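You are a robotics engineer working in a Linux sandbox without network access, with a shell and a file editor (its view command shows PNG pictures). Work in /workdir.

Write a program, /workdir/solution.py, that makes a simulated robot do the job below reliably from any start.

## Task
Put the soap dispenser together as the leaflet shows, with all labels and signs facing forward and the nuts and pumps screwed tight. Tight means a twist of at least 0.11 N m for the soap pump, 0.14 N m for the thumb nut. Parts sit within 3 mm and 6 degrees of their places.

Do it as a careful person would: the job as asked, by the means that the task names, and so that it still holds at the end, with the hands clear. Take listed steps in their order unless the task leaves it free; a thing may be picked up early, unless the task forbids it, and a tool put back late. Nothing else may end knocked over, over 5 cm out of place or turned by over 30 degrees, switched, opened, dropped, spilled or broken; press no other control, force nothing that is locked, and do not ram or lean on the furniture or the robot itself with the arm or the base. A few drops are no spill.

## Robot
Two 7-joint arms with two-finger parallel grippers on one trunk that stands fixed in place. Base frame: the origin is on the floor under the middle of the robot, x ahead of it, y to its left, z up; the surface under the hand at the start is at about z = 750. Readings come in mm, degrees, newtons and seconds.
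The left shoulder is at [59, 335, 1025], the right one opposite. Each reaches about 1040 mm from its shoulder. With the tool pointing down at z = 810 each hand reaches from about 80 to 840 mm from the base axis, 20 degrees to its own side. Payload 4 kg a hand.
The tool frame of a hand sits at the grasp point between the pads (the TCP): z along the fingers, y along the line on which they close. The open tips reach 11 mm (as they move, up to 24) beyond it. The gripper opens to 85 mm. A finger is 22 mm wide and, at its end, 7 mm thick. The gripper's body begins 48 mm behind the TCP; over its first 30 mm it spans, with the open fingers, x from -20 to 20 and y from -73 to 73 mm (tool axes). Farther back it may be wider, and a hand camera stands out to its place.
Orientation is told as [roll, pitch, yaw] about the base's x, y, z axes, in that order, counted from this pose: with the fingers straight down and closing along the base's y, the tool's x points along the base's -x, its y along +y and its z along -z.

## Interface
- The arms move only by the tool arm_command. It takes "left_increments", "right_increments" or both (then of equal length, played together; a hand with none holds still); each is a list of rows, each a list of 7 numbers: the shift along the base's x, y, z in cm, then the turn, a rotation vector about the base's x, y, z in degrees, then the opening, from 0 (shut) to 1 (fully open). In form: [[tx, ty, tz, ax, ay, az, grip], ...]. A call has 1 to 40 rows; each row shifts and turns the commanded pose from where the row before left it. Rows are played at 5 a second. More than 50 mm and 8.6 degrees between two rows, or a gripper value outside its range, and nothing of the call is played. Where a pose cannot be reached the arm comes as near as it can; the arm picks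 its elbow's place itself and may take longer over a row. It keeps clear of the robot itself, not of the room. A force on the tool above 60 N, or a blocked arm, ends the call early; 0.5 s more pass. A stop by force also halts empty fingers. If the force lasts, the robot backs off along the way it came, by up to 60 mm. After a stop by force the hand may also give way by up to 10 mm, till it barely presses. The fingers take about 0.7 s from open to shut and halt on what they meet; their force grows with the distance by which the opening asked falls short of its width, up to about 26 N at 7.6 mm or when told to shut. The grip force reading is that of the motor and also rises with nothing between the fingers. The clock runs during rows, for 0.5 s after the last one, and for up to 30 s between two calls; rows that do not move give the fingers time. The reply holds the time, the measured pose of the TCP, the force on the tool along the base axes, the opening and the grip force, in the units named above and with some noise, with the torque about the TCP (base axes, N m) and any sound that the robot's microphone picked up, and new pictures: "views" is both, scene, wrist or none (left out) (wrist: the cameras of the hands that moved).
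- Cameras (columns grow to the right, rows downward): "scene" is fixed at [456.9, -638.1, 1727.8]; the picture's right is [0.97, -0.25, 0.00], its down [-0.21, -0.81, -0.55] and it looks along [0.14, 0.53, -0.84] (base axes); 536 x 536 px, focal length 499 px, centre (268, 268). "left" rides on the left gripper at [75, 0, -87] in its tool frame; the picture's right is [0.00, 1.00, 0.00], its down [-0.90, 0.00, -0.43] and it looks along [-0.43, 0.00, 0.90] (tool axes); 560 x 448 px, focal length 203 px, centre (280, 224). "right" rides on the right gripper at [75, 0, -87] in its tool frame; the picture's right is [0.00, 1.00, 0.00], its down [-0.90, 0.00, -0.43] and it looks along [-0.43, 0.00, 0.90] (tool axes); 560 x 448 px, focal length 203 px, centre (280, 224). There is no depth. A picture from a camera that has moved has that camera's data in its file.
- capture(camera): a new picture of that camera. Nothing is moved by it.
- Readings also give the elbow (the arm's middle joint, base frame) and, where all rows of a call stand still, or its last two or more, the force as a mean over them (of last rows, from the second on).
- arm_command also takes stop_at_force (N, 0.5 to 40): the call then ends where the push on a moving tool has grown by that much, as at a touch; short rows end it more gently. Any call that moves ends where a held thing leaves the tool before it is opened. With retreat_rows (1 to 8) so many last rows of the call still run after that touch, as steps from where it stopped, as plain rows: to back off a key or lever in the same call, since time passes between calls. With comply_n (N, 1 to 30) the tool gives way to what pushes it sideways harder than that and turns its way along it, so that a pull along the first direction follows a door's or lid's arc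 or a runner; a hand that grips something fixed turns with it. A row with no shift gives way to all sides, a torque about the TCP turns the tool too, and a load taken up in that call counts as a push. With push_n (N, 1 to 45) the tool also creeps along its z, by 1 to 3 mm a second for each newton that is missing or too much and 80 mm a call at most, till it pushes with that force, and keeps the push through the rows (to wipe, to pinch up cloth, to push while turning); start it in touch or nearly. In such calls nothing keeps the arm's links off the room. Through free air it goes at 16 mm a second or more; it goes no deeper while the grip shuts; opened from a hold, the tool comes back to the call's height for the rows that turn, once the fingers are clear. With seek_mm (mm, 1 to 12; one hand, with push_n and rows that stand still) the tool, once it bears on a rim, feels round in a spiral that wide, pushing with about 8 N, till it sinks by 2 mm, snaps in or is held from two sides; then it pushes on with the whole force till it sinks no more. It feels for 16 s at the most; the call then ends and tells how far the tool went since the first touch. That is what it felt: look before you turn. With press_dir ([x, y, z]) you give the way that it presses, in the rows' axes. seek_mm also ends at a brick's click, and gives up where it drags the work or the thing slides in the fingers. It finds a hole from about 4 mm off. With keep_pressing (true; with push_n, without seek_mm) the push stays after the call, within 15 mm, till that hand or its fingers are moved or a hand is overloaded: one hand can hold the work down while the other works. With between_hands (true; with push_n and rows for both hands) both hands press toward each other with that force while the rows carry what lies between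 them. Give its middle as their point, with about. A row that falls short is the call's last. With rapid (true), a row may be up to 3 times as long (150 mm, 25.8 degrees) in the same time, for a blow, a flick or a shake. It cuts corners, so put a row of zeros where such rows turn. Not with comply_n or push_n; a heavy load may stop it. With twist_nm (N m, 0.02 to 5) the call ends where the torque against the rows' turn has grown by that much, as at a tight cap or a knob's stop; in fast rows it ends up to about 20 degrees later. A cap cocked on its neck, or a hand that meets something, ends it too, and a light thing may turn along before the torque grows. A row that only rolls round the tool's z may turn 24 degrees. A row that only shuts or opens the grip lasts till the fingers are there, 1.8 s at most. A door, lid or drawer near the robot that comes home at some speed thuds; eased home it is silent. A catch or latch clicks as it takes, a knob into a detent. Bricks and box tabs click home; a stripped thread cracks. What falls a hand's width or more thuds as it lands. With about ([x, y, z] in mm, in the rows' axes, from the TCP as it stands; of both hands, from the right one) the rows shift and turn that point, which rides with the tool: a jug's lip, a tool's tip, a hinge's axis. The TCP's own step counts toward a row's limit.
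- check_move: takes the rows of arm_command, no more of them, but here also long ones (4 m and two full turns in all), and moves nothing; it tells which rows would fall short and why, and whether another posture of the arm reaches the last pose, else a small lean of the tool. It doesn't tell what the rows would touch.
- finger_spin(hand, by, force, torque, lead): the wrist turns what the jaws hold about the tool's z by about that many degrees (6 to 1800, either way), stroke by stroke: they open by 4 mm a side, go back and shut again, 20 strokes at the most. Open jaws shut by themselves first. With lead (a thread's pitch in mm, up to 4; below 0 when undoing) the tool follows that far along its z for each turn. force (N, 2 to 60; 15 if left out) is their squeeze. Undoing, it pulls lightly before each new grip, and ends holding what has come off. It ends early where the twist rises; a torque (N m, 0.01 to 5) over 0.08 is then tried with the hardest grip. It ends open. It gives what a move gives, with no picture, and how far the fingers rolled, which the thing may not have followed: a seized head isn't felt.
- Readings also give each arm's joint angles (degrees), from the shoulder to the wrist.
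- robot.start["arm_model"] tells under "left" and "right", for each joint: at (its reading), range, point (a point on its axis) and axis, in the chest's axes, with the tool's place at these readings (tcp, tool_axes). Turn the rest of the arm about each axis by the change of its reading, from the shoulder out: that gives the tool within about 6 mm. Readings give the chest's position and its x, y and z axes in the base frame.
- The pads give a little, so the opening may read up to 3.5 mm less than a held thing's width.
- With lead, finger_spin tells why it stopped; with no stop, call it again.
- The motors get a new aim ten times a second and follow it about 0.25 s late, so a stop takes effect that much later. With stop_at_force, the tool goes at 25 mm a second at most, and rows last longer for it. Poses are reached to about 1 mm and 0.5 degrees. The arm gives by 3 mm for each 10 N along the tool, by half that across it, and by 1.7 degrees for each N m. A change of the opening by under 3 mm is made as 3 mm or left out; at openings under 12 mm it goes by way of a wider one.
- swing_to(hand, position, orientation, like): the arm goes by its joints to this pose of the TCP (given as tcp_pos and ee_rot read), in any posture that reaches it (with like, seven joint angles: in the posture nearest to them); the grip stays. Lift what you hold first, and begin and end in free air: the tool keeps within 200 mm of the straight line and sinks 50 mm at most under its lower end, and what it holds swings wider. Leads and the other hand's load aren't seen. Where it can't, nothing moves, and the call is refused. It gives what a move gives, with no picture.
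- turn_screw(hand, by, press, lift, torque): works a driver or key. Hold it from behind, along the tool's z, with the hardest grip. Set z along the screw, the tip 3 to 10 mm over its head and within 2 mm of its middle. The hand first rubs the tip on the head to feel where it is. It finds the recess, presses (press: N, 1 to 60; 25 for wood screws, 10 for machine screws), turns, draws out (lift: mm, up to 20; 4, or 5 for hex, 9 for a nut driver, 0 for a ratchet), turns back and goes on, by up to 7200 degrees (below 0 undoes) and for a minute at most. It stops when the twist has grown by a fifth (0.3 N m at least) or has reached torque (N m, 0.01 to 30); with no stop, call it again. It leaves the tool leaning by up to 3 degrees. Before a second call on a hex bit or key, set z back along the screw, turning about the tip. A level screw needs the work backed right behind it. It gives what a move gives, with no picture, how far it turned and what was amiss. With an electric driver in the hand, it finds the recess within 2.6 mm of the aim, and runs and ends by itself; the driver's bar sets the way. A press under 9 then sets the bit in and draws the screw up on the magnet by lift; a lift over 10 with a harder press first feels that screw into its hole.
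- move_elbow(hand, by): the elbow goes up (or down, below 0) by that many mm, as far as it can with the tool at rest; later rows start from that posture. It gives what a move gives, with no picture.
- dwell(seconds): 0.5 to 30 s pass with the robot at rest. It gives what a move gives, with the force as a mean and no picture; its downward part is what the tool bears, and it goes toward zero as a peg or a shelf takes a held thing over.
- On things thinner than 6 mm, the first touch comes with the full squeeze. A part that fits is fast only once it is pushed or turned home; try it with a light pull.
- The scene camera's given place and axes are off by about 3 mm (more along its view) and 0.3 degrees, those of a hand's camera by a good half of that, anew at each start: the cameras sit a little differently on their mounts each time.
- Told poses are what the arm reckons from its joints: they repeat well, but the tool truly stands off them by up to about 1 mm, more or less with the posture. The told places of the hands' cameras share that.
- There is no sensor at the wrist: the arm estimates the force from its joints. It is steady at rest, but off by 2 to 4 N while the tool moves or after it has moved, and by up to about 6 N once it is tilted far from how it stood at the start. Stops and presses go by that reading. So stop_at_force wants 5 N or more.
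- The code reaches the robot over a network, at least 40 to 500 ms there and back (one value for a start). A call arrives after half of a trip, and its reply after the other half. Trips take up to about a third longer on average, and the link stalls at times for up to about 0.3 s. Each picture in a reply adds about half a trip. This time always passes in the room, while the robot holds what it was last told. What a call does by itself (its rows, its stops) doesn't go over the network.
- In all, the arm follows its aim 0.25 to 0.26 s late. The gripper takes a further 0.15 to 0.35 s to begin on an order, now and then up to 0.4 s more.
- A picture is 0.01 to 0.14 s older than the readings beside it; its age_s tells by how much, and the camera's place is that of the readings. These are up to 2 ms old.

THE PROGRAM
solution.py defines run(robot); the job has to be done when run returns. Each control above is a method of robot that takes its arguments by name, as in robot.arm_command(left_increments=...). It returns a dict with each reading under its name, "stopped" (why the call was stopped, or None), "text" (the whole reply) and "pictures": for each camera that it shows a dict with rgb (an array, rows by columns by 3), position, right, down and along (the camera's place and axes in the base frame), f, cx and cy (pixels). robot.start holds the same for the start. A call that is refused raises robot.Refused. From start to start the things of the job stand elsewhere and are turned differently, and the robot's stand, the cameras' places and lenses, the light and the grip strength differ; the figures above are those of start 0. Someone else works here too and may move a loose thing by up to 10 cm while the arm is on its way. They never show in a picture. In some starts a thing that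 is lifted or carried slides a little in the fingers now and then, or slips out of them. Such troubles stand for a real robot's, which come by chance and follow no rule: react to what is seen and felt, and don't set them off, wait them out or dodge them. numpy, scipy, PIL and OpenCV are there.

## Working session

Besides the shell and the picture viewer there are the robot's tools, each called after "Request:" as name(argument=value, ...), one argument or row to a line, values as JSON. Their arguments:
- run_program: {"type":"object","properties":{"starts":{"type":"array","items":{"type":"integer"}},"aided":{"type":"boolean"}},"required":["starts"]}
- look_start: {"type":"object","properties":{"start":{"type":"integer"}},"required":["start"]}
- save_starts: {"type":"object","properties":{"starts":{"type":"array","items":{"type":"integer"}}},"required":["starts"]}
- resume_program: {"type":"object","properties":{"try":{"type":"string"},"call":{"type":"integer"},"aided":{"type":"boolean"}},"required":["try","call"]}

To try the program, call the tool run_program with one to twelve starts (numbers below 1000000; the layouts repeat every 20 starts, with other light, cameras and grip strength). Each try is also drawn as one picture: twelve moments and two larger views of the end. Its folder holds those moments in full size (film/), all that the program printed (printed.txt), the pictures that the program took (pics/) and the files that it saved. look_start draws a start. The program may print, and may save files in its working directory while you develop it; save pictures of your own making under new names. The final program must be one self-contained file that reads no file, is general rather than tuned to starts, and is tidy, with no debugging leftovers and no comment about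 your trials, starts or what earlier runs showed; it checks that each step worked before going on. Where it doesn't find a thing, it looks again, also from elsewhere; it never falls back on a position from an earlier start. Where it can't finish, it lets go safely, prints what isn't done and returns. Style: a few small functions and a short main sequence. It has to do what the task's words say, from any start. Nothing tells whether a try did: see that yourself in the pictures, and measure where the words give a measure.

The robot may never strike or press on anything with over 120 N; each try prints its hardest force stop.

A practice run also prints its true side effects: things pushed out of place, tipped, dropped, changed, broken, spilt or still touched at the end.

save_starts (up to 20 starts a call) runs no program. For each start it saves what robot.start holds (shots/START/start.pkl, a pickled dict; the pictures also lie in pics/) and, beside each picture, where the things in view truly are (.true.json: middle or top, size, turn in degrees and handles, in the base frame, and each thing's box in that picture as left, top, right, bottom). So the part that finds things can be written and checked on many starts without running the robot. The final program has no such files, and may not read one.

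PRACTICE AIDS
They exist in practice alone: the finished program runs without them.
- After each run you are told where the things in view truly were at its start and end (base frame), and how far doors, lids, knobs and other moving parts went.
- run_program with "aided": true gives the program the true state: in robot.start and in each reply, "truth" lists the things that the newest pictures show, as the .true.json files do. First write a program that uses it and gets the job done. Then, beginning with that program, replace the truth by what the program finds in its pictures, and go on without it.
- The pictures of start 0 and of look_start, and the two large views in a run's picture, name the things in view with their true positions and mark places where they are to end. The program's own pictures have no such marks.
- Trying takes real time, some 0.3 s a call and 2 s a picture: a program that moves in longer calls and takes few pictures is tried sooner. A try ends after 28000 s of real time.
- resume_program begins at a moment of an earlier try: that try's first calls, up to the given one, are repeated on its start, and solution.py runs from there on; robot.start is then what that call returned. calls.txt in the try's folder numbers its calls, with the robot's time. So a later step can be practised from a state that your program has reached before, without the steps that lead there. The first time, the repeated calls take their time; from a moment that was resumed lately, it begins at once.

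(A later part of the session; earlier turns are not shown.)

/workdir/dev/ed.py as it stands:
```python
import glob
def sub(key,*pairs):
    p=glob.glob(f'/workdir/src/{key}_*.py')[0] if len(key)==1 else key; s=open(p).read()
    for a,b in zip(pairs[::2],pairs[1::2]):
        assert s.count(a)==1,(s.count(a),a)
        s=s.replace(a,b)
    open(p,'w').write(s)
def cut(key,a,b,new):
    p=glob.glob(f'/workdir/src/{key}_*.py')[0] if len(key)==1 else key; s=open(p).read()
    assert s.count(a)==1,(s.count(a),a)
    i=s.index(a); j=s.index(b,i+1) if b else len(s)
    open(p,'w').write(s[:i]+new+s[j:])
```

```bash
cd /workdir && cat src/a_* src/b_* src/c_*
```

```text
"""Assembles the soap dispenser. Lengths are in mm, angles in degrees, poses are 4 x 4 matrices."""
from collections import namedtuple
from contextlib import suppress
from functools import cached_property, lru_cache, partial
from itertools import product

import cv2
import numpy as np
from numpy.linalg import inv, norm
from scipy.ndimage import gaussian_filter
from scipy.spatial import ConvexHull
from scipy.spatial.transform import Rotation

TABLE = 750
UP = np.array([0.0, 0.0, 1.0])
SHOULDERS = {"left": np.array([59, 335, 1025]), "right": np.array([59, -335, 1025])}


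class Trouble(Exception):
    """A step did not work out."""


# ---------------------------------------------------------------- geometry

def frame(shift=(0, 0, 0), turn=(0, 0, 0)):
    pose = np.eye(4)
    pose[:3, :3] = Rotation.from_rotvec(turn, degrees=True).as_matrix()
    pose[:3, 3] = shift
    return pose


def apply(pose, points):
    return np.asarray(points, float) @ pose[:3, :3].T + pose[:3, 3]


def moved(pose, shift=(0, 0, 0), turn=(0, 0, 0)):
    """The pose shifted, and turned about its own origin, in the base's axes."""
    return frame(pose[:3, 3] + shift, turn) @ frame(-pose[:3, 3]) @ pose


def between(start, end):
    """The shift and the turn that take one pose to another."""
    return end[:3, 3] - start[:3, 3], Rotation.from_matrix(end[:3, :3] @ start[:3, :3].T).as_rotvec(degrees=True)


def spin(angle):
    return frame(turn=(0, 0, angle))


def lifted(pose, height):
    return frame(height * UP) @ pose


def tipping(start, end):
    """The smallest turn that takes one direction to another."""
    axis = np.cross(start, end)
    return unit(axis) * np.degrees(np.arctan2(norm(axis), start @ end))


def levelled(pose, pivot):
    """The pose tipped about one of its points until one of its axes is upright."""
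    axis, pivot = pose[:3, abs(pose[2, :3]).argmax()], apply(pose, pivot)
    return frame(pivot, tipping(axis * np.sign(axis[2]), UP)) @ frame(-pivot) @ pose


def apart(one, other, point=(0, 0, 0)):
    """How far a point lies apart in two poses, and by what angle they differ."""
    return norm(apply(one, point) - apply(other, point)), norm(between(one, other)[1])


def unit(vectors):
    return vectors / np.maximum(norm(vectors, axis=-1, keepdims=True), 1e-9)


def wrap(angle):
    return (angle + 180) % 360 - 180


def steps(low, high, step):
    return np.linspace(low, high, int(abs(high - low) / step + 0.99) + 1)


def grid(*axes):
    return np.stack(np.meshgrid(*axes, indexing="ij"), -1).reshape(-1, len(axes))


def best(options):
    return max(options, key=lambda option: option[0], default=(0, None))


def shuffled(values):
    return np.random.default_rng(0).permutation(values)


class Shape:
    """Solids, which block sight and fingers, and the edges that show in a picture."""

    def __init__(self):
        self.boxes, self.rods = np.zeros((0, 6)), np.zeros((0, 5))
        self.edges, self.cloud = np.zeros((0, 10)), np.zeros((0, 3))

    def edge(self, points, along, fillet, outward):
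        """A rounded edge is listed once for each side on which it can be the outline."""
        for radius in {fillet, -fillet}:
            columns = np.broadcast_arrays(points, along, outward)
            self.edges = np.r_[self.edges, np.column_stack([*columns, np.full(len(points), radius)])]

    def line(self, start, end, fillet=0, outward=(0, 0, 0)):
        span = np.subtract(end, start)
        count = int(norm(span) / 3) + 1
        self.edge(start + np.outer(np.arange(count) + 0.5, span / count), unit(span), fillet, outward)

    def ring(self, x, y, z, radius, fillet=0):
        angles = steps(0, 2 * np.pi, min(0.5, 2.5 / radius))[1:]
        out = np.c_[np.cos(angles), np.sin(angles), 0 * angles]
        self.edge((x, y, z - fillet) + out * (radius - fillet), np.cross(UP, out), fillet, unit(out + UP) * (fillet > 0))

    def socket(self, x, y, low, high, half_x, half_y, chamfer):
        """Four walls round an opening with a lead-in."""
        for z, out in ((low, 0), (high - 1.5 * chamfer, 0), (high, chamfer), (high, 3.5), (low, 3.5)):
            for k, u, v in ((k, half_x + out, half_y + out) for k in (-1, 1)):
                self.line((x - u + 1, y + k * v, z), (x + u - 1, y + k * v, z))
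                self.line((x + k * u, y - v + 1, z), (x + k * u, y + v - 1, z))
        for k in (-1, 1):
            self.box(x + k * (half_x + 2.3), y, low - 2, high, 1.2, half_y + 3.5, drawn=False)
            self.box(x, y + k * (half_y + 2.3), low - 2, high, half_x + 3.5, 1.2, drawn=False)

    def box(self, x, y, low, high, half_x, half_y, fillet=0, drawn=True):
        middle, half = np.array([x, y, (low + high) / 2]), np.array([half_x, half_y, (high - low) / 2])
        self.boxes = np.r_[self.boxes, [[*middle, *(half - 0.3 * fillet)]]]
        points = grid(*(steps(-h, h, 5) for h in half))
        self.cloud = np.r_[self.cloud, middle + points[(abs(points) > half - 0.01).any(1)]]
        for axis, u, v in product(range(3 * drawn), (-1, 1), (-1, 1)):
            out, span = np.roll([0, u, v], axis), np.eye(3)[axis] * (half - fillet - 0.5)
            corner = middle + out * (half - fillet)
            self.line(corner - span, corner + span, fillet, unit(out) * (fillet > 0))

    def rod(self, x, y, low, high, radius, fillet=0, rims=True):
        self.rods = np.r_[self.rods, [[x, y, (low + high) / 2, radius - 0.3 * fillet, (high - low) / 2 - 0.3 * fillet]]]
        r, angle, z = grid(steps(radius, radius / 3, 5), steps(0, 6.2, min(1, 3 / radius)), steps(low, high, 4)).T
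        self.cloud = np.r_[self.cloud, np.c_[x + r * np.cos(angle), y + r * np.sin(angle), z]]
        self.line((x, y, low + 0.5), (x, y, high - 0.5 - fillet), radius)
        if rims:
            self.ring(x, y, low, radius)
            self.ring(x, y, high, radius, fillet)

    @cached_property
    def corners(self):
        return self.cloud[ConvexHull(self.cloud).vertices]

    def distance(self, points):
        """How far each point lies outside the solids; below zero inside them."""
        boxes = (abs(points[:, None] - self.boxes[:, :3]) - self.boxes[:, 3:]).max(2)
        sides = norm(points[:, None, :2] - self.rods[:, :2], axis=2) - self.rods[:, 3]
        return np.c_[boxes, np.maximum(sides, abs(points[:, 2:] - self.rods[:, 2]) - self.rods[:, 4])].min(1)

    def outline(self, eye):
        """Points on the edges that face an eye, and the edges' directions there."""
        points, along, outward, radius = np.split(self.edges, [3, 6, 9], 1)
        normal = unit(np.cross(along, points - eye)) * np.sign(radius)
        points = points + normal * abs(radius)
        shown = (normal * outward).sum(1) >= 0.69 * norm(outward, axis=1)
        shown[shown] = ~self.hides(eye, points[shown], -0.3)
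        return points[shown], along[shown]

    def hides(self, eye, points, margin):
        """Which points lie behind a solid, grown by the margin, as seen from an eye."""
        rays = (points - eye + 1e-6)[:, None]
        middle, half = (self.boxes[:, :3] - eye) / rays, (self.boxes[:, 3:] + margin) / abs(rays)
        enter, leave = (middle - half).max(2), (middle + half).min(2)
        hidden = ((enter < leave) & (enter < 1) & (leave > 0)).any(1)
        axis, flat = self.rods[:, :2] - eye[:2], (rays[..., :2] ** 2).sum(2)
        middle = rays[:, 0, :2] @ axis.T / flat
        half = np.sqrt(np.maximum(middle ** 2 - ((axis ** 2).sum(1) - (self.rods[:, 3] + margin) ** 2) / flat, 0))
        level, thick = (self.rods[:, 2] - eye[2]) / rays[..., 2], (self.rods[:, 4] + margin) / abs(rays[..., 2])
        enter, leave = np.maximum(middle - half, level - thick), np.minimum(middle + half, level + thick)
        return hidden | ((enter < leave) & (enter < 1) & (leave > 0)).any(1)


# ---------------------------------------------------------------- the things (origin below, front along -y)

STAND, BOTTLE, PLATE, NUT, PUMP, SIGN, BOARD, RACK, REST, LEAFLET = (Shape() for _ in range(10))


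def draw_things():
    STAND.box(0, 0, 0, 11.6, 144.1, 49.3, drawn=False)
    BOTTLE.box(0, 0, 0, 105, 24, 24, 4)
    BOTTLE.rod(0, 0, 105, 135, 12)
    BOTTLE.ring(0, 0, 135, 9.8)
    PLATE.box(0, 0, 0, 8, 140, 22)
    NUT.rod(0, 0, 0, 13.4, 11.1, 2)
    PUMP.rod(0, 0, 0, 18, 16.2, 1.3)
    PUMP.rod(0, 0, 18, 28, 4.5, rims=False)
    PUMP.rod(0, 0, 28, 45.8, 12, 0.5)
    PUMP.box(0, -21.5, 38, 43.3, 3.8, 9.5)
    PUMP.rod(0, 0, -98, 0, 2.5)
    SIGN.box(0, 0, 0, 27.8, 25.8, 2)
    BOARD.box(0, 0, 0, 8, 114.3, 99.3, 1)
    RACK.box(0, 0, 0, 8, 109.3, 99.3, 1)
    RACK.box(0, 40, 110, 118, 105, 20)
    REST.box(0, 0, 0, 8, 129.3, 32, 1)
    for k in (-1, 0, 1):
        STAND.socket(70 * k, 16, 12, 34, 24.6, 24.6, 2)
        STAND.socket(70 * k, -35, 12, 20, 26.6, 2.6, 1.5)
        BOARD.socket(72 * k, -75, 8, 16, 26.6, 2.6, 1.5)
        PLATE.ring(70 * k, 0, 8, 13.5)
    for k in (-1, 1):
        STAND.line((-142, 49.3 * k, 11.6), (142, 49.3 * k, 11.6))
        STAND.line((144.1 * k, -47, 11.6), (144.1 * k, 47, 11.6))
        STAND.rod(125 * k, 16, 12, 118, 6)
        STAND.rod(125 * k, 16, 118, 135, 3)
        PLATE.ring(125 * k, 0, 8, 3.8)
        RACK.box(102.3 * k, 40, 8, 110, 2.7, 20)
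        REST.box(100 * k, 0, 8, 20, 5, 30, drawn=False)
    for x in (-210, -101, 0, 101, 210):
        LEAFLET.line((x, -96.2, 5), (x, -27, 125))
    for z in (5, 125):
        LEAFLET.line((-210, 0.577 * z - 99, z), (210, 0.577 * z - 99, z))
    for z in range(0, 260, 20):
        LEAFLET.box(0, 0.577 * z - 81, z, z + 20, 209, 5, drawn=False)


draw_things()


def finger_tip(gap):
    """How far the finger tips reach beyond the tool's origin."""
    return np.sqrt(57.5 ** 2 - (gap / 2 - 5.7) ** 2) - 33


@lru_cache(maxsize=None)
def hand_shape(gap, whole=False):
    """The gripper with the edges of its pads; the whole one also has its camera and the wrist."""
    hand, tip = Shape(), finger_tip(gap)
    hand.box(0, 0, -112, -48, 22, 45, drawn=False)
    for k in (-1, 1):
        y = k * gap / 2
        hand.box(0, y + 3.7 * k, tip - 37.2, tip - 0.5, 10.5, 3.3, drawn=False)
        hand.box(0, y + 10.5 * k, tip - 46, tip - 7, 9, 4, drawn=False)
        hand.box(0, y + 17 * k, tip - 68, tip - 40, 15, 15, drawn=False)
        hand.box(0, y / 2 + 33 * k, tip - 96, tip - 48, 21, gap / 8 + 22, drawn=False)
        hand.line((-7, y, tip + 0.1), (7, y, tip + 0.1))
        hand.line((11, y + 2 * k, tip - 37.5), (11, y + 5.5 * k, tip - 37.5))
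        for x, out in ((-11, 0), (11, 1.45), (11, 6.5)):
            hand.line((x, y + out * k, tip - 32), (x, y + out * k, tip - 4))
    if whole:
        hand.rod(0, 0, -150, -97, 39)
        hand.rod(0, 0, -350, -150, 48)
        hand.box(24, 0, -120, -79, 80, 20, drawn=False)
        hand.box(55, 0, -165, -120, 30, 46, drawn=False)
    return hand


# ---------------------------------------------------------------- seeing

MOUNT = frame((75, 0, -87)) @ spin(90) @ frame(turn=(-25.45, 0, 0))
CORNER, CELLS = np.array([160, -620]), (200, 310)


class View:
    """One picture of a hand camera."""

    def __init__(self, arm, picture):
        self.arm, self.tool, self.fingers, self.load = arm, arm.tool, hand_shape(round(arm.gap, 1)), []
        self.focal, self.centre = picture["f"], np.array([picture["cx"], picture["cy"]]) - 0.5
        self.rgb = picture["rgb"].astype(np.float32) / 255
        self.light = cv2.GaussianBlur(self.rgb ** 2.2, (0, 0), 0.5)

    @property
    def camera(self):
        return self.tool @ self.arm.mount

    @cached_property
    def clear(self):
        """The pixels that do not show the gripper."""
        rows, columns = self.rgb.shape[:2]
        rays = (grid(np.arange(2, rows, 4), np.arange(2, columns, 4))[:, ::-1] - self.centre) / self.focal
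        hidden = self.fingers.hides(MOUNT[:3, 3], apply(MOUNT, 300 * np.c_[rays, np.ones(len(rays))]), 4)
        return cv2.resize(np.float32(~hidden).reshape(len(range(2, rows, 4)), -1), (columns, rows))

    @cached_property
    def hsv(self):
        """Hue, saturation and brightness, with the table taken as white."""
        return cv2.cvtColor(cv2.GaussianBlur(self.rgb, (0, 0), 0.6) / self.arm.white, cv2.COLOR_RGB2HSV)

    @lru_cache(maxsize=12)
    def tint(self, colour):
        """How well each pixel suits a colour, from 0 to 1."""
        low, high = np.float32(colour)
        return np.clip((np.minimum(self.hsv - low, high - self.hsv) / np.float32((4, 0.1, 0.1))).min(2) + 0.5, 0, 1)

    def from_above(self, image, z):
        """A map of the table, right for whatever lies at the given height."""
        lens = np.array([[self.focal, 0, self.centre[0]], [0, self.focal, self.centre[1]], [0, 0, 1]])
        plane = np.array([[0, 2, CORNER[0] - 1], [2, 0, CORNER[1] - 1], [0, 0, z], [0, 0, 1]])
        return cv2.warpPerspective(image, lens @ inv(self.camera)[:3] @ plane, (2 * CELLS[1], 2 * CELLS[0]),
                                   flags=cv2.WARP_INVERSE_MAP | cv2.INTER_LINEAR)

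    def pixels(self, points):
        local = apply(inv(self.camera), points)
        return self.centre + self.focal * local[..., :2] / np.maximum(local[..., 2:], 1)

    def sees(self, points, others, fingers=True):
        """Which points lie in the picture, clear of the fingers and of the other (shape, pose) pairs."""
        seen, eye = (abs(self.pixels(points) - self.centre) < self.centre - 4).all(1), self.camera[:3, 3]
        points = points + 2.5 * unit(eye - points)
        for shape, pose in [(self.fingers, self.tool)] * fingers + self.load + others:
            back = inv(pose)
            seen[seen] = ~shape.hides(apply(back, eye), apply(back, points[seen]), 0.8)
        return seen

    def probe(self, image, points, others):
        """The values of an image at those points that can be seen."""
        column, row = np.round(self.pixels(points[self.sees(points, others)])).astype(int).T
        return image[row, column]

    def contour(self, shape, pose, others, fingers=True):
        """The visible edge points of a shape and the edges' directions, in the base frame."""
        points, along = shape.outline(apply(inv(pose), self.camera[:3, 3]))
        points, along = apply(pose, points), along @ pose[:3, :3].T
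        seen = self.sees(points, others, fingers)
        return points[seen], along[seen]

    def match(self, points, along, reach):
        """For each edge point: how far off the picture's edge is (px), its weight, and px per mm of shift."""
        pixels = self.pixels(points)
        tangent = unit(self.pixels(points + 0.1 * along) - pixels)
        normal = tangent[:, ::-1] * (1, -1)
        offsets = np.arange(-reach - 1, reach + 1.1, 0.5)
        probes = pixels[:, None] + offsets[:, None] * normal[:, None]
        profile = sum(sample(self.light, probes + side * tangent[:, None], cv2.INTER_CUBIC) for side in (-1, 0, 1)) / 3
        slope = norm(profile[:, 2:] - profile[:, :-2], axis=2) / np.maximum(profile.mean((1, 2)), 0.004)[:, None] ** 0.77
        peaks = (slope[:, 1:-1] >= slope[:, 2:]) & (slope[:, 1:-1] >= slope[:, :-2])
        merit = peaks * np.minimum(slope[:, 1:-1], 0.45) * np.exp(-1.4 * (offsets[2:-2] / reach) ** 2)
        best = merit.argmax(1)
        before, top, after = (slope[np.arange(len(best)), best + k] for k in range(3))
        miss = offsets[best + 2] + np.clip(0.25 * (before - after) / np.minimum(before - 2 * top + after, -1e-6), -0.5, 0.5)
        gain = np.stack([((self.pixels(points + 0.1 * axis) - pixels) * normal).sum(1) for axis in np.eye(3)], 1) * 10
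        return miss, np.clip(top / 0.18 - 0.3, 0, 1) * (merit.max(1) > 0), gain


def sample(image, pixels, mode=cv2.INTER_LINEAR):
    return cv2.remap(image, pixels.astype(np.float32), None, mode)


def leverage(points, gain, pivot):
    """How the edge offsets change with a shift (mm) along and a turn (degrees) about the axes of a pivot."""
    return np.c_[gain @ pivot[:3, :3], np.radians(np.cross(points - pivot[:3, 3], gain) @ pivot[:3, :3])]


def solve(rows, miss, weight, reach, drift, sway):
    """One robust least-squares step, held back towards the first guess by its sway."""
    step = np.zeros(len(sway))
    for _ in range(5):
        weighted = rows.T * weight / (1 + (4 * (miss - rows @ step) / reach) ** 2)
        step = np.linalg.solve(weighted @ rows + np.diag(1 / np.square(sway)), weighted @ miss - drift / np.square(sway))
    return step


def fit(shape, pose, views, others, pivot, sway):
    """Pulls a shape onto the pictures' edges. Returns the share of its edges that are met, and its pose."""
    drift = np.zeros(6)
    for reaches in (5, 4), (3, 2), (1.5, 1.5):
        contours, change = [(view, *view.contour(shape, pose, others)) for view in views], frame()
        for reach in reaches:
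            found = [(apply(change, points), *view.match(apply(change, points), along, reach))
                     for view, points, along in contours if len(points) > 3]
            if not found:
                return 0, pose
            points, miss, weight, gain = map(np.concatenate, zip(*found))
            step = solve(leverage(points, gain, pivot), miss, weight, reach, drift, sway)
            motion = pivot @ frame(step[:3], step[3:]) @ inv(pivot)
            pose, change, drift = motion @ pose, motion @ change, drift + step
    return (weight * np.exp(-miss ** 2)).sum() / (len(miss) + 5), pose


def calibrate(arm, stand, views, others):
    """Finds how a camera sits on its hand, from its own finger pads and from the stand."""
    pose, drift, sway = stand.pose, np.zeros(12), [2, 2, 2, 0.25, 0.25, 0.25, 9, 9, 2, 0.05, 0.05, 9]
    for reach in (6, 5, 4, 3, 2, 2, 1.5, 1.5, 1.5):
        found = []
        for view, is_stand in product(views, (False, True)):
            body = (stand.shape, pose, others) if is_stand else (view.fingers, view.tool, [])
            points, along = view.contour(*body, fingers=is_stand)
            miss, weight, gain = view.match(points, along, reach)
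            found.append((np.c_[-leverage(points, gain, view.camera), leverage(points, gain, pose) * is_stand], miss, weight))
        step = solve(*map(np.concatenate, zip(*found)), reach, drift, sway)
        arm.mount = arm.mount @ frame(step[:3], step[3:6])
        pose, drift = pose @ frame(step[6:9], step[9:]), drift + step
```

```bash
cd /workdir && cp -r src tmp/src_v2 && python3 tmp/e1.py && cat src/d_* src/e_* src/f_*
```

```text
# ---------------------------------------------------------------- finding

def evidence(views, colour, z):
    """A map in 4 mm cells of what the views agree on at one height: a colour, or else edges as complex squares."""
    total, count = 0, 0.7
    for view in views:
        layer = view.from_above(view.tint(colour) if colour else np.log(view.light[..., 1] + 0.01), z)
        if not colour:
            across, along = np.gradient(layer)
            layer = (across + 1j * along) ** 2 / (across ** 2 + along ** 2 + 0.004)
        clear = cv2.erode(view.from_above(view.clear, z), np.ones((3, 3))) > 0.99
        total, count = total + clear * layer, count + np.float32(clear)
    return np.pad(gaussian_filter(total / count, 1.2 if colour else 1.6).reshape(CELLS[0], 2, -1, 2).mean((1, 3)), 64)


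def template(thing, rest):
    """What a resting thing should show, as (point, colour, weight): its edges, its colour inside and none around."""
    points, along = thing.shape.outline(apply(inv(rest), (0, -50, 500)))
    points, heading = apply(rest, points), along @ rest[:3, :3].T @ (1, -1j, 0)
    spread = shuffled(np.unique(np.c_[points // 5, abs(heading.real) > 0.7], axis=0, return_index=True)[1])
    chosen = np.r_[spread[abs(heading[spread].real) > 0.7][:80], spread[abs(heading[spread].imag) > 0.45][:60]]
    terms = [(points[k], None, -(heading[k] / abs(heading[k])) ** 2 / len(chosen)) for k in chosen]
    if thing.colour:
        for points, weight in (thing.core, 1), (thing.halo, -1.15):
            points = [point for point in apply(rest, points) if point[2] > 0]
            terms += [(point, thing.colour, weight / len(points)) for point in points]
    return terms


def sweep(thing, rest, yaws, views):
    """Tries a resting thing all over the table, or around where it was, and yields its likeliest poses."""
    scores, layer = np.zeros((len(yaws), *CELLS), np.float32), lru_cache(None)(partial(evidence, views))
    cells = CORNER + 4 * np.indices(CELLS).transpose(1, 2, 0)
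    if thing.loose:
        scores[:, np.min([norm(cells - shoulder[:2], axis=2) for shoulder in SHOULDERS.values()], 0) > 770] = -np.inf
    if thing.pose is not None:
        scores[:, norm(cells - thing.pose[:2, 3], axis=2) > 170] = -np.inf
    for point, colour, weight in template(thing, rest):
        for score, turn in zip(scores, np.exp(1j * np.radians(yaws))):
            cell = complex(*point[:2]) * turn / 4 + 64 + 64j
            window = layer(colour, TABLE + round(point[2] / 6) * 6)[round(cell.real):, round(cell.imag):]
            score += (window[:CELLS[0], :CELLS[1]] * (weight if colour else complex(weight / turn ** 2))).real
    for _ in range(thing.tries):
        k, i, j = np.unravel_index(scores.argmax(), scores.shape)
        yield frame((*cells[i, j], TABLE)) @ spin(yaws[k]) @ rest
        scores[abs(wrap(np.array(yaws) - yaws[k])) < 25, max(i - 4, 0):i + 5, max(j - 4, 0):j + 5] = -np.inf


def contrast(part, pose, views, others):
    """How much more of its colour shows on a part than on the bare table around it."""
    inside, outside, core = [[0]], [[0] * 20], apply(pose, part.core)
    for view in views:
        eye = view.camera[:3, 3]
        rays = apply(pose, part.halo) - eye
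        behind = eye + rays * (TABLE - eye[2]) / np.minimum(rays[:, 2:], -1)
        inside.append(view.probe(view.tint(part.colour), core, others))
        outside.append(view.probe(view.tint(part.colour), behind, [*others, (part.shape, pose)]))
    return np.concatenate(inside).mean() - np.concatenate(outside).mean()


def judge(thing, guess, views, others):
    """Fits a thing near a guess in each of its stances. Returns the quality and the pose of the best."""
    options = []
    for start, sway, favour in thing.stances(guess):
        share, pose = fit(thing.shape, start, views, others, frame(apply(start, thing.middle)), sway)
        options.append((share + favour, (share, pose)))
    share, pose = best(options)[1]
    if thing.loose:
        core = apply(pose, thing.core)
        share *= all((shape.distance(apply(inv(at), core)) < 0).mean() < 0.25 for shape, at in others)
    return share * (np.clip(contrast(thing, pose, views, others) / 0.6, 0, 1) if thing.colour else 1), pose


def marking(part, pose, views, others):
    """From -1 to 1, whether a part's label, text or hole shows where it should; 0 if that side is out of sight."""
    votes, weights, others = [0], [0.3], [*others, (part.shape, pose)]
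    for view in views:
        sight = apply(inv(pose), view.camera[:3, 3]) - part.mark.mean(0)
        mark, plain = (view.probe(view.rgb, apply(pose, points), others).min(1) for points in (part.mark, part.plain))
        if min(len(mark), len(plain)) > 3:
            votes.append(np.clip(np.log((mark.mean() + 0.02) / (np.median(plain) + 0.02)) / part.boldness - 1, -1, 1))
            weights.append(max(sight @ part.facing / norm(sight) - 0.3, 0) * (300 / norm(sight)) ** 2)
    return np.average(votes, weights=weights)


# ---------------------------------------------------------------- the parts

GREEN = ((88, 0.22, 0.15), (168, 2, 9))
ORANGE = ((12, 0.47, 0.3), (35, 2, 9))
PURPLE = ((252, 0.2, 0.15), (340, 2, 9))
GOLD = ((36, 0.44, 0.2), (62, 2, 9))
BLACK = ((-9, -1, -1), (369, 0.35, 0.6))

Grip = namedtuple("Grip", "pose width opening cost")


class Target(namedtuple("Target", "base place cost")):
    @property
    def pose(self):
        return self.base.pose @ self.place


def grips(middle, depth, width, slack, yaws, tilts=(0,), cost=0, aside=0):
    """Poses of the tool on a part, its finger tips reaching by a depth beyond a middle point."""
    return [Grip(frame(middle) @ spin(yaw) @ frame(turn=(0, 180 + tilt, 0))
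                 @ frame((aside * np.sign(tilt), 0, depth - finger_tip(width))), width, width + slack, cost + abs(tilt) / 20)
            for yaw in yaws for tilt in tilts]


def slants(*angles):
    return [*angles, *(-angle for angle in angles)]


class Thing:
    """Something on the table. It may ride on a base, and then moves with it."""
    loose, middle, tries, rests = False, (0, 0, 0), 2, [(frame(), range(0, 360, 3))]

    def __init__(self, name, shape, colour=None):
        self.name, self.shape, self.colour = name, shape, colour
        self.pose, self.base, self.tightened = None, None, False

    def expected(self):
        return [] if self.pose is None else [self.pose]

    def stances(self, guess):
        """The ways to fit the thing near a guess: the first pose, how far it may sway, and how much it is favoured."""
        return [(guess, (6, 6, 0.001, 0.001, 0.001, 6), 0)]


class Part(Thing):
    """A part: its place on the stand, how deep it slides in, and how high it rests there until it is screwed down."""
    loose, tries, label, turns, thread = True, 4, (0, 0), [0], 0
    holders, places, leans = [], [], []
    mark, plain, facing, boldness = np.zeros((1, 3)), np.zeros((1, 3)), (0, 0, 1), 1
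    play, sidestep = (2, 0.3, 1, 0.5, 3, 0.5), 0

    def __init__(self, name, colour, stand, place, store):
        super().__init__(name, self.shape, colour)
        self.stand, self.place, self.store, self.origin, self.stop = stand, frame(place), store, None, None
        points = shuffled(grid(*map(steps, self.shape.cloud.min(0) - 12, self.shape.cloud.max(0) + 12, [2] * 3)))
        distance, bare = self.shape.distance(points), (points[:, 2] < self.label[0]) | (points[:, 2] > self.label[1])
        self.core, self.halo = points[bare & (abs(distance + 2) < 1.5)][:60], points[abs(distance - 9) < 3][:90]

    def seats(self):
        """The holders on its store and, once it has been handled, its place on the stand."""
        holders = [self.store.pose @ holder for holder in self.holders if self.store.pose is not None]
        return holders + [self.stand.pose @ self.place] * (self.origin is not None)

    def expected(self):
        return super().expected() or [lifted(seat, z) for seat in self.seats() for z in {0, self.thread}]

    def stances(self, guess):
        stances = [(guess, (5, 5, 2, 9, 9, 6), 0), (levelled(guess, self.middle), (6, 6, 2, 0.001, 0.001, 6), 0.07)]
        for seat in self.seats():
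            shift, turn = between(frame(), levelled(inv(seat) @ guess, self.middle))
            if norm(shift) < self.thread + 8 and guess[2, 2] > 0.9:
                height, yaw = (shift[2], turn[2]) if self.thread else (0, round(turn[2] / 90) * 90)
                play = (1, 6) if self.thread else (0.1, 0.2)
                stances.append((lifted(seat, height) @ spin(yaw), (0.15, 0.15, play[0], 0.01, 0.01, play[1]), 0.13))
        return stances

    def offset(self):
        """How far the part is shifted and turned from its place, in the stand's axes."""
        return between(self.place, inv(self.stand.pose) @ self.pose)

    def in_place(self):
        """Whether the part sits in its place, screwed down or not."""
        shift, turn = self.offset()
        if self.thread:
            return norm(shift[:2]) < 5 and -5 < shift[2] < self.thread + 4 and self.pose[2, 2] > 0.97
        return norm(shift) < 3 and self.pose[2, 2] > 0.995 and min(abs(wrap(turn[2] - yaw)) for yaw in self.turns) < 20

    def lookalikes(self, pose):
        """The poses that are easily mistaken for one another."""
        return [pose]

    def targets(self):
        return [Target(self.stand, lifted(self.place, self.thread) @ spin(turn), 0) for turn in self.turns]

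    def spots(self):
        """Where the part can be put down on its store in order to be taken anew, the more upright the better."""
        yield from (Target(self.store, holder @ spin(yaw), 0) for holder in self.holders for yaw in (0, 180))
        now, twist = norm(tipping(self.pose[:3, 2], UP)), np.degrees(np.arctan2(*self.pose[2, :2]))
        for (x, y), lean, yaw in product(self.places, {min(lean, now) for lean in self.leans}, range(-180, 180, 45)):
            pose = spin(yaw) @ frame(turn=(lean, 0, 0)) @ spin(twist) @ frame(np.negative(self.middle))
            height = 8 - apply(pose, self.shape.corners)[:, 2].min()
            yield Target(self.store, frame((x, y, height)) @ pose, (lean > 45) * (lean + abs(yaw) / 4) / 4)


class Bottle(Part):
    shape, middle, depth, label = BOTTLE, (0, 0, 67), 22, (36, 96)
    rests = [(frame((0, 0, 4)), range(0, 90, 10)), (frame((0, 52, 27), (90, 0, 0)), range(0, 360, 10))]
    grips = (grips((0, 0, 120), 11, 24, 16, range(0, 360, 15))
             + grips((0, 0, 82), 12, 48, 12, range(0, 360, 90), slants(30, 45, 60, 75), 2)
             + [grip for z, depth in product((25, 45, 65, 90), (5, -7))
                for grip in grips((0, 0, z), depth, 48, 10, range(0, 360, 90), slants(75, 90, 105), 5 - depth / 4)])
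    places, leans = grid((-75, 0, 75), (0, 50)), (0, 90)
    mark, plain = (grid(steps(-15, 15, 5), [-24], zs) for zs in ((50, 58, 66, 74, 82), (30, 34, 97)))
    facing, boldness, play = (0, -1, 0), 0.25, (2, 0.3, 1, 0.5, 3, 3)

    def lookalikes(self, pose):
        return [pose @ spin(angle) for angle in range(0, 360, 90)]


class Plate(Part):
    shape, middle, depth, turns = PLATE, (0, 0, 4), 29, [0, 180]
    sidestep = 95
    rests = [(frame((0, 0, z)), range(0, 180, 3)) for z in (20, 3)]
    grips = grips((0, 0, 4), 5, 44, 14, (0, 180))


class Nut(Part):
    shape, middle, depth, turns = NUT, (0, 0, 7), 1, range(0, 360, 45)
    thread, lead, sweep, overhang, excess, doubt, press = 6.5, 1, 230, 0, 400, 900, 22
    rests, places, leans = [(frame((0, 0, z)), [0]) for z in (0, 8)], grid((-70, 0, 70), [-60]), (0, 35, 90, 112)
    grips = (grips((0, 0, 7), 4.5, 22, 12, range(0, 360, 10))
             + grips((0, 0, 7), 2, 22, 10, range(0, 360, 10), slants(*range(15, 181, 15)), 1, 5)
             + grips((0, 0, 7), 4.5, 22, 10, range(0, 360, 10), slants(60, 75, 90, 105), -1, 2))
    mark, plain = grid((-1, 0, 1), (-1, 0, 1), [0]), grid((-5, 5), (-5, -3, 3, 5), [0])
    facing, boldness = (0, 0, -1), -0.2

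    def lookalikes(self, pose):
        turns = [frame(), frame(turn=(180, 0, 0))] + [spin(yaw) @ frame(turn=(86, 0, 0)) for yaw in range(0, 360, 30)]
        return [pose] + [frame(apply(pose, self.middle)) @ turn @ frame(np.negative(self.middle)) for turn in turns]

    def angle_left(self):
        return 360 * self.offset()[0][2] / self.lead

    def targets(self):
        return super().targets() if self.pose[2, 2] > 0.98 else []


class Pump(Part):
    shape, middle, depth, holders = PUMP, (0, 0, 20), 101, [frame((x, 40, 118)) for x in (-70, 0, 70)]
    thread, lead, sweep, overhang, excess, doubt, press = 6, 3, 180, 55, 35, 15, 0
    rests = [(frame((0, 0, 16), (0, 98 * k, 0)), range(0, 360, 10)) for k in (-1, 1)]
    grips = (grips((0, 0, 9), 7, 32, 14, (90, 270))
             + grips((0, 0, 9), 7, 32, 14, (60, 75, 105, 120, 240, 255, 285, 300), cost=1)
             + grips((0, 0, 10), 3, 32, 14, range(0, 360, 15), slants(30, 45, 60), 2))
    play = (2, 0.3, 1, 0.5, 3, 3)

    def lookalikes(self, pose):
        return [pose @ spin(angle) for angle in range(0, 360, 20)]

    def angle_left(self):
        """The thread has whole turns, so the height tells how many are left and the spout tells the rest."""
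        shift, turn = self.offset()
        rest = 0 if self.stop is None else turn[2] - self.stop
        return rest + 360 * round(shift[2] / self.lead - rest / 360)


class Sign(Part):
    shape, middle, depth, holders = SIGN, (0, 0, 14), 8, [frame((x, -75, 8)) for x in (-72, 0, 72)]
    rests = [(frame((0, 14, z), (90, 0, 0)), range(0, 180, 10)) for z in (2, 10)]
    grips = grips((0, 0, 18), 4, 52, 6, (90, 270), [0, *slants(24, 30, 45, 60)])
    mark, plain = (grid(steps(-16, 16, 2), [-2], zs) for zs in ((17, 18, 19), (12, 13, 23, 24)))
    facing, boldness = (0, -1, 0), 0.36

    def lookalikes(self, pose):
        return [pose, pose @ spin(180)]


# ---------------------------------------------------------------- moving

SAFE = 950
DOWN = frame(turn=(0, 180, 0))
STILL = np.zeros(6)


def upright(position, yaw):
    return frame(position) @ spin(yaw) @ DOWN


def attitude(tool):
    """A tool's pose as six numbers: its position, how it leans, and its yaw."""
    lean = tipping(-UP, tool[:3, 2])
    level = frame(turn=-lean) @ tool
    return np.r_[tool[:3, 3], lean[:2], np.degrees(np.arctan2(-level[0, 1], level[1, 1]))]


class Arm:
    """One arm with its camera, and the part that it holds."""

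    def __init__(self, robot, side):
        self.robot, self.side, self.sign = robot, side, 1 if side == "left" else -1
        self.shoulder, self.mount, self.white = SHOULDERS[side], MOUNT, None
        self.aim, self.opening, self.part, self.hold, self.width = frame(), 85, None, None, 0
        self.read(robot.start)

    def read(self, reply):
        position, angles, self.gap, joints = (
            reply[f"{self.side}_{name}"] for name in ("tcp_pos", "ee_rot", "finger_gap", "joint angles"))
        self.tool = frame(position, Rotation.from_euler("xyz", angles, degrees=True).as_rotvec(degrees=True)) @ DOWN
        self.reply, self.roll = reply, -self.sign * joints[6]
        if reply.get("stopped") or max(apart(self.aim, self.tool)) > 2:
            self.aim = self.tool
        if self.part:
            self.part.pose = self.tool @ self.hold
        if self.part and self.gap < self.width - 5:
            self.part.pose, self.part = None, None
            raise Trouble("it slipped out of the fingers")
        return reply.get("stopped")

    def posture(self, tool):
        """About how the wrist would be rolled and bent at a pose, and how far from the shoulder it would be."""
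        wrist = apply(tool, (0, 0, -310)) - self.shoulder
        stretch, ahead = norm(wrist), unit(wrist)
        along, above = (421 ** 2 - 314 ** 2 + stretch ** 2) / (2 * stretch), unit(UP - ahead * ahead[2])
        outward = 0.99 * above + 0.14 * self.sign * unit(np.array([-ahead[1], ahead[0], 0]))
        forearm = unit(wrist - along * ahead - np.sqrt(max(421 ** 2 - along ** 2, 0)) * outward) @ tool[:3, :3]
        return np.degrees(np.arctan2(forearm[1], forearm[0])), np.degrees(np.arccos(forearm[2])), stretch

    def strain(self, tool):
        """How awkward a pose is for the arm; endless if it is out of reach."""
        roll, bend, stretch = self.posture(tool)
        if bend < 108 and 255 < stretch < 712 and tool[1, 3] * self.sign > -290:
            return (roll / 150) ** 4 + ((stretch - 490) / 200) ** 2
        return np.inf

    def rolled(self, position, roll):
        """The upright pose at which the wrist has a given roll."""
        return upright(position, roll - self.posture(upright(position, 0))[0])

    def lowest(self, tool):
        """The lowest point of the hand and of what it holds."""
        points = hand_shape(round(self.gap), True).corners
        points = apply(tool, np.r_[points, apply(self.hold, self.part.shape.corners)] if self.part else points)
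        return points[points[:, 2] < points[:, 2].min() + 1].mean(0)

    def aloft(self, tool, height=SAFE):
        return lifted(tool, max(height - self.lowest(tool)[2], 0))

    def eased(self, tool):
        """A pose that is too far off is leant towards the shoulder, about its lowest point."""
        pivot = self.lowest(tool)
        while self.posture(tool)[2] > 714 and tool[2, 2] < -0.3:
            axis = unit(np.cross(apply(tool, (0, 0, -310)) - pivot, self.shoulder - pivot))
            tool = frame(pivot, 0.5 * axis) @ frame(-pivot) @ tool
        return tool

    def play(self, rows, **options):
        """Plays rows of shifts and turns, and tells why they were stopped, if they were."""
        for batch in (rows[first:first + 40] for first in range(0, len(rows), 40)):
            for row in batch:
                self.aim = moved(self.aim, row[:3], row[3:])
            batch = [np.r_[row[:3] / 10, row[3:], self.opening / 85].tolist() for row in batch]
            if stopped := self.read(self.robot.arm_command(**{f"{self.side}_increments": batch}, **options)):
                return stopped

    def follow(self, poses, pace=48, **options):
        """Moves through poses and tells whether a touch ended that early."""
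        rows, at = [], self.aim
        for pose in map(self.eased, poses):
            shift, turn = between(at, pose)
            count = int(max(norm(shift) / pace, norm(turn) / 8.4)) + 1
            rows, at = rows + [np.r_[shift, turn] / count] * count, pose
        blocked = bool(self.play(rows + [STILL], **options)) or max(apart(self.tool, at)) > (5 if options else 15)
        if blocked and not options:
            raise Trouble("the arm fell short")
        self.aim = moved(self.aim, *(0.3 * miss for miss in between(self.aim, self.tool)))
        return blocked

    def lower(self, tool, pace=5):
        """Goes to a pose from straight above, and tells whether it touched something first."""
        heights = steps(max(self.tool[2, 3] - tool[2, 3], 0), 0, 25)
        return self.follow([lifted(tool, z) for z in heights], pace, stop_at_force=8)

    def feel(self):
        """Presses down lightly and feels around for an opening."""
        self.play([STILL] * 2, push_n=8, seek_mm=5, press_dir=[0, 0, -1])
        self.aim = self.tool

    def check_hold(self, view):
        """Learns how the held part sits in the fingers, if a picture shows that it has slid."""
        part, tool = self.part, self.tool
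        share = fit(part.shape, part.pose, [view], [], tool, (0.2, 0.2, 0.2, 0.01, 0.01, 0.01))[0]
        options = [(share + 0.08, part.pose)]
        for drop, tilt in product((0, 3, 6, 10), (0, -3, 3, -7, 7)) if share < 0.6 else ():
            guess = lifted(tool @ frame(turn=(0, tilt, 0)) @ self.hold, -drop)
            share, pose = fit(part.shape, guess, [view], [], tool, part.play)
            options.append((share - 0.006 * (drop + abs(tilt)), pose))
        part.pose = best(options)[1]
        self.hold = inv(tool) @ part.pose
        view.load = [(part.shape, part.pose)]

    def rise(self, height=SAFE):
        if (rest := height - self.lowest(self.tool)[2]) > 5:
            self.follow([lifted(self.aim, z) for z in steps(0, rest, 45)[1:]])

    def travel(self, goal):
        """Goes up, and over everything to above a pose, turning the way round that the wrist allows."""
        self.rise()
        if abs(wrap(self.roll - self.posture(self.tool)[0])) > 25:
            self.unwind()
        start, change = attitude(self.tool), attitude(self.aloft(goal)) - attitude(self.tool)

        def route(turn):
            span = np.r_[change[:5], turn]
            ways = start + np.outer(steps(0, 1, 1 / max(norm(span[:3]) / 45, norm(span[3:]) / 8, 1)), span)
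            return [self.aloft(frame(way[:3], (*way[3:5], 0)) @ spin(way[5]) @ DOWN) for way in ways]

        rolls = np.unwrap([self.roll, *(self.posture(tool)[0] for tool in route(wrap(change[5])))], period=360)
        self.follow(route(wrap(change[5]) - 360 * int(rolls[-1] / 195))[1:])

    def unwind(self):
        """Swings into the usual posture, with the elbow up."""
        self.rise(SAFE + 60)
        angles = Rotation.from_matrix((self.tool @ DOWN)[:3, :3]).as_euler("xyz", degrees=True)
        like = [0, 20, 0, 80, 0, 80, -self.sign * float(self.posture(self.tool)[0])]
        with suppress(self.robot.Refused):
            self.read(self.robot.swing_to(hand=self.side, position=self.tool[:3, 3].tolist(), orientation=angles.tolist(), like=like))

    def park(self):
        spot = upright((430, 510 * self.sign, 1110), 180)
        if apart(self.tool, spot)[0] > 10:
            self.travel(spot)
            self.unwind()

    def set_fingers(self, opening):
        self.opening = opening
        self.play([STILL] * 2)
```

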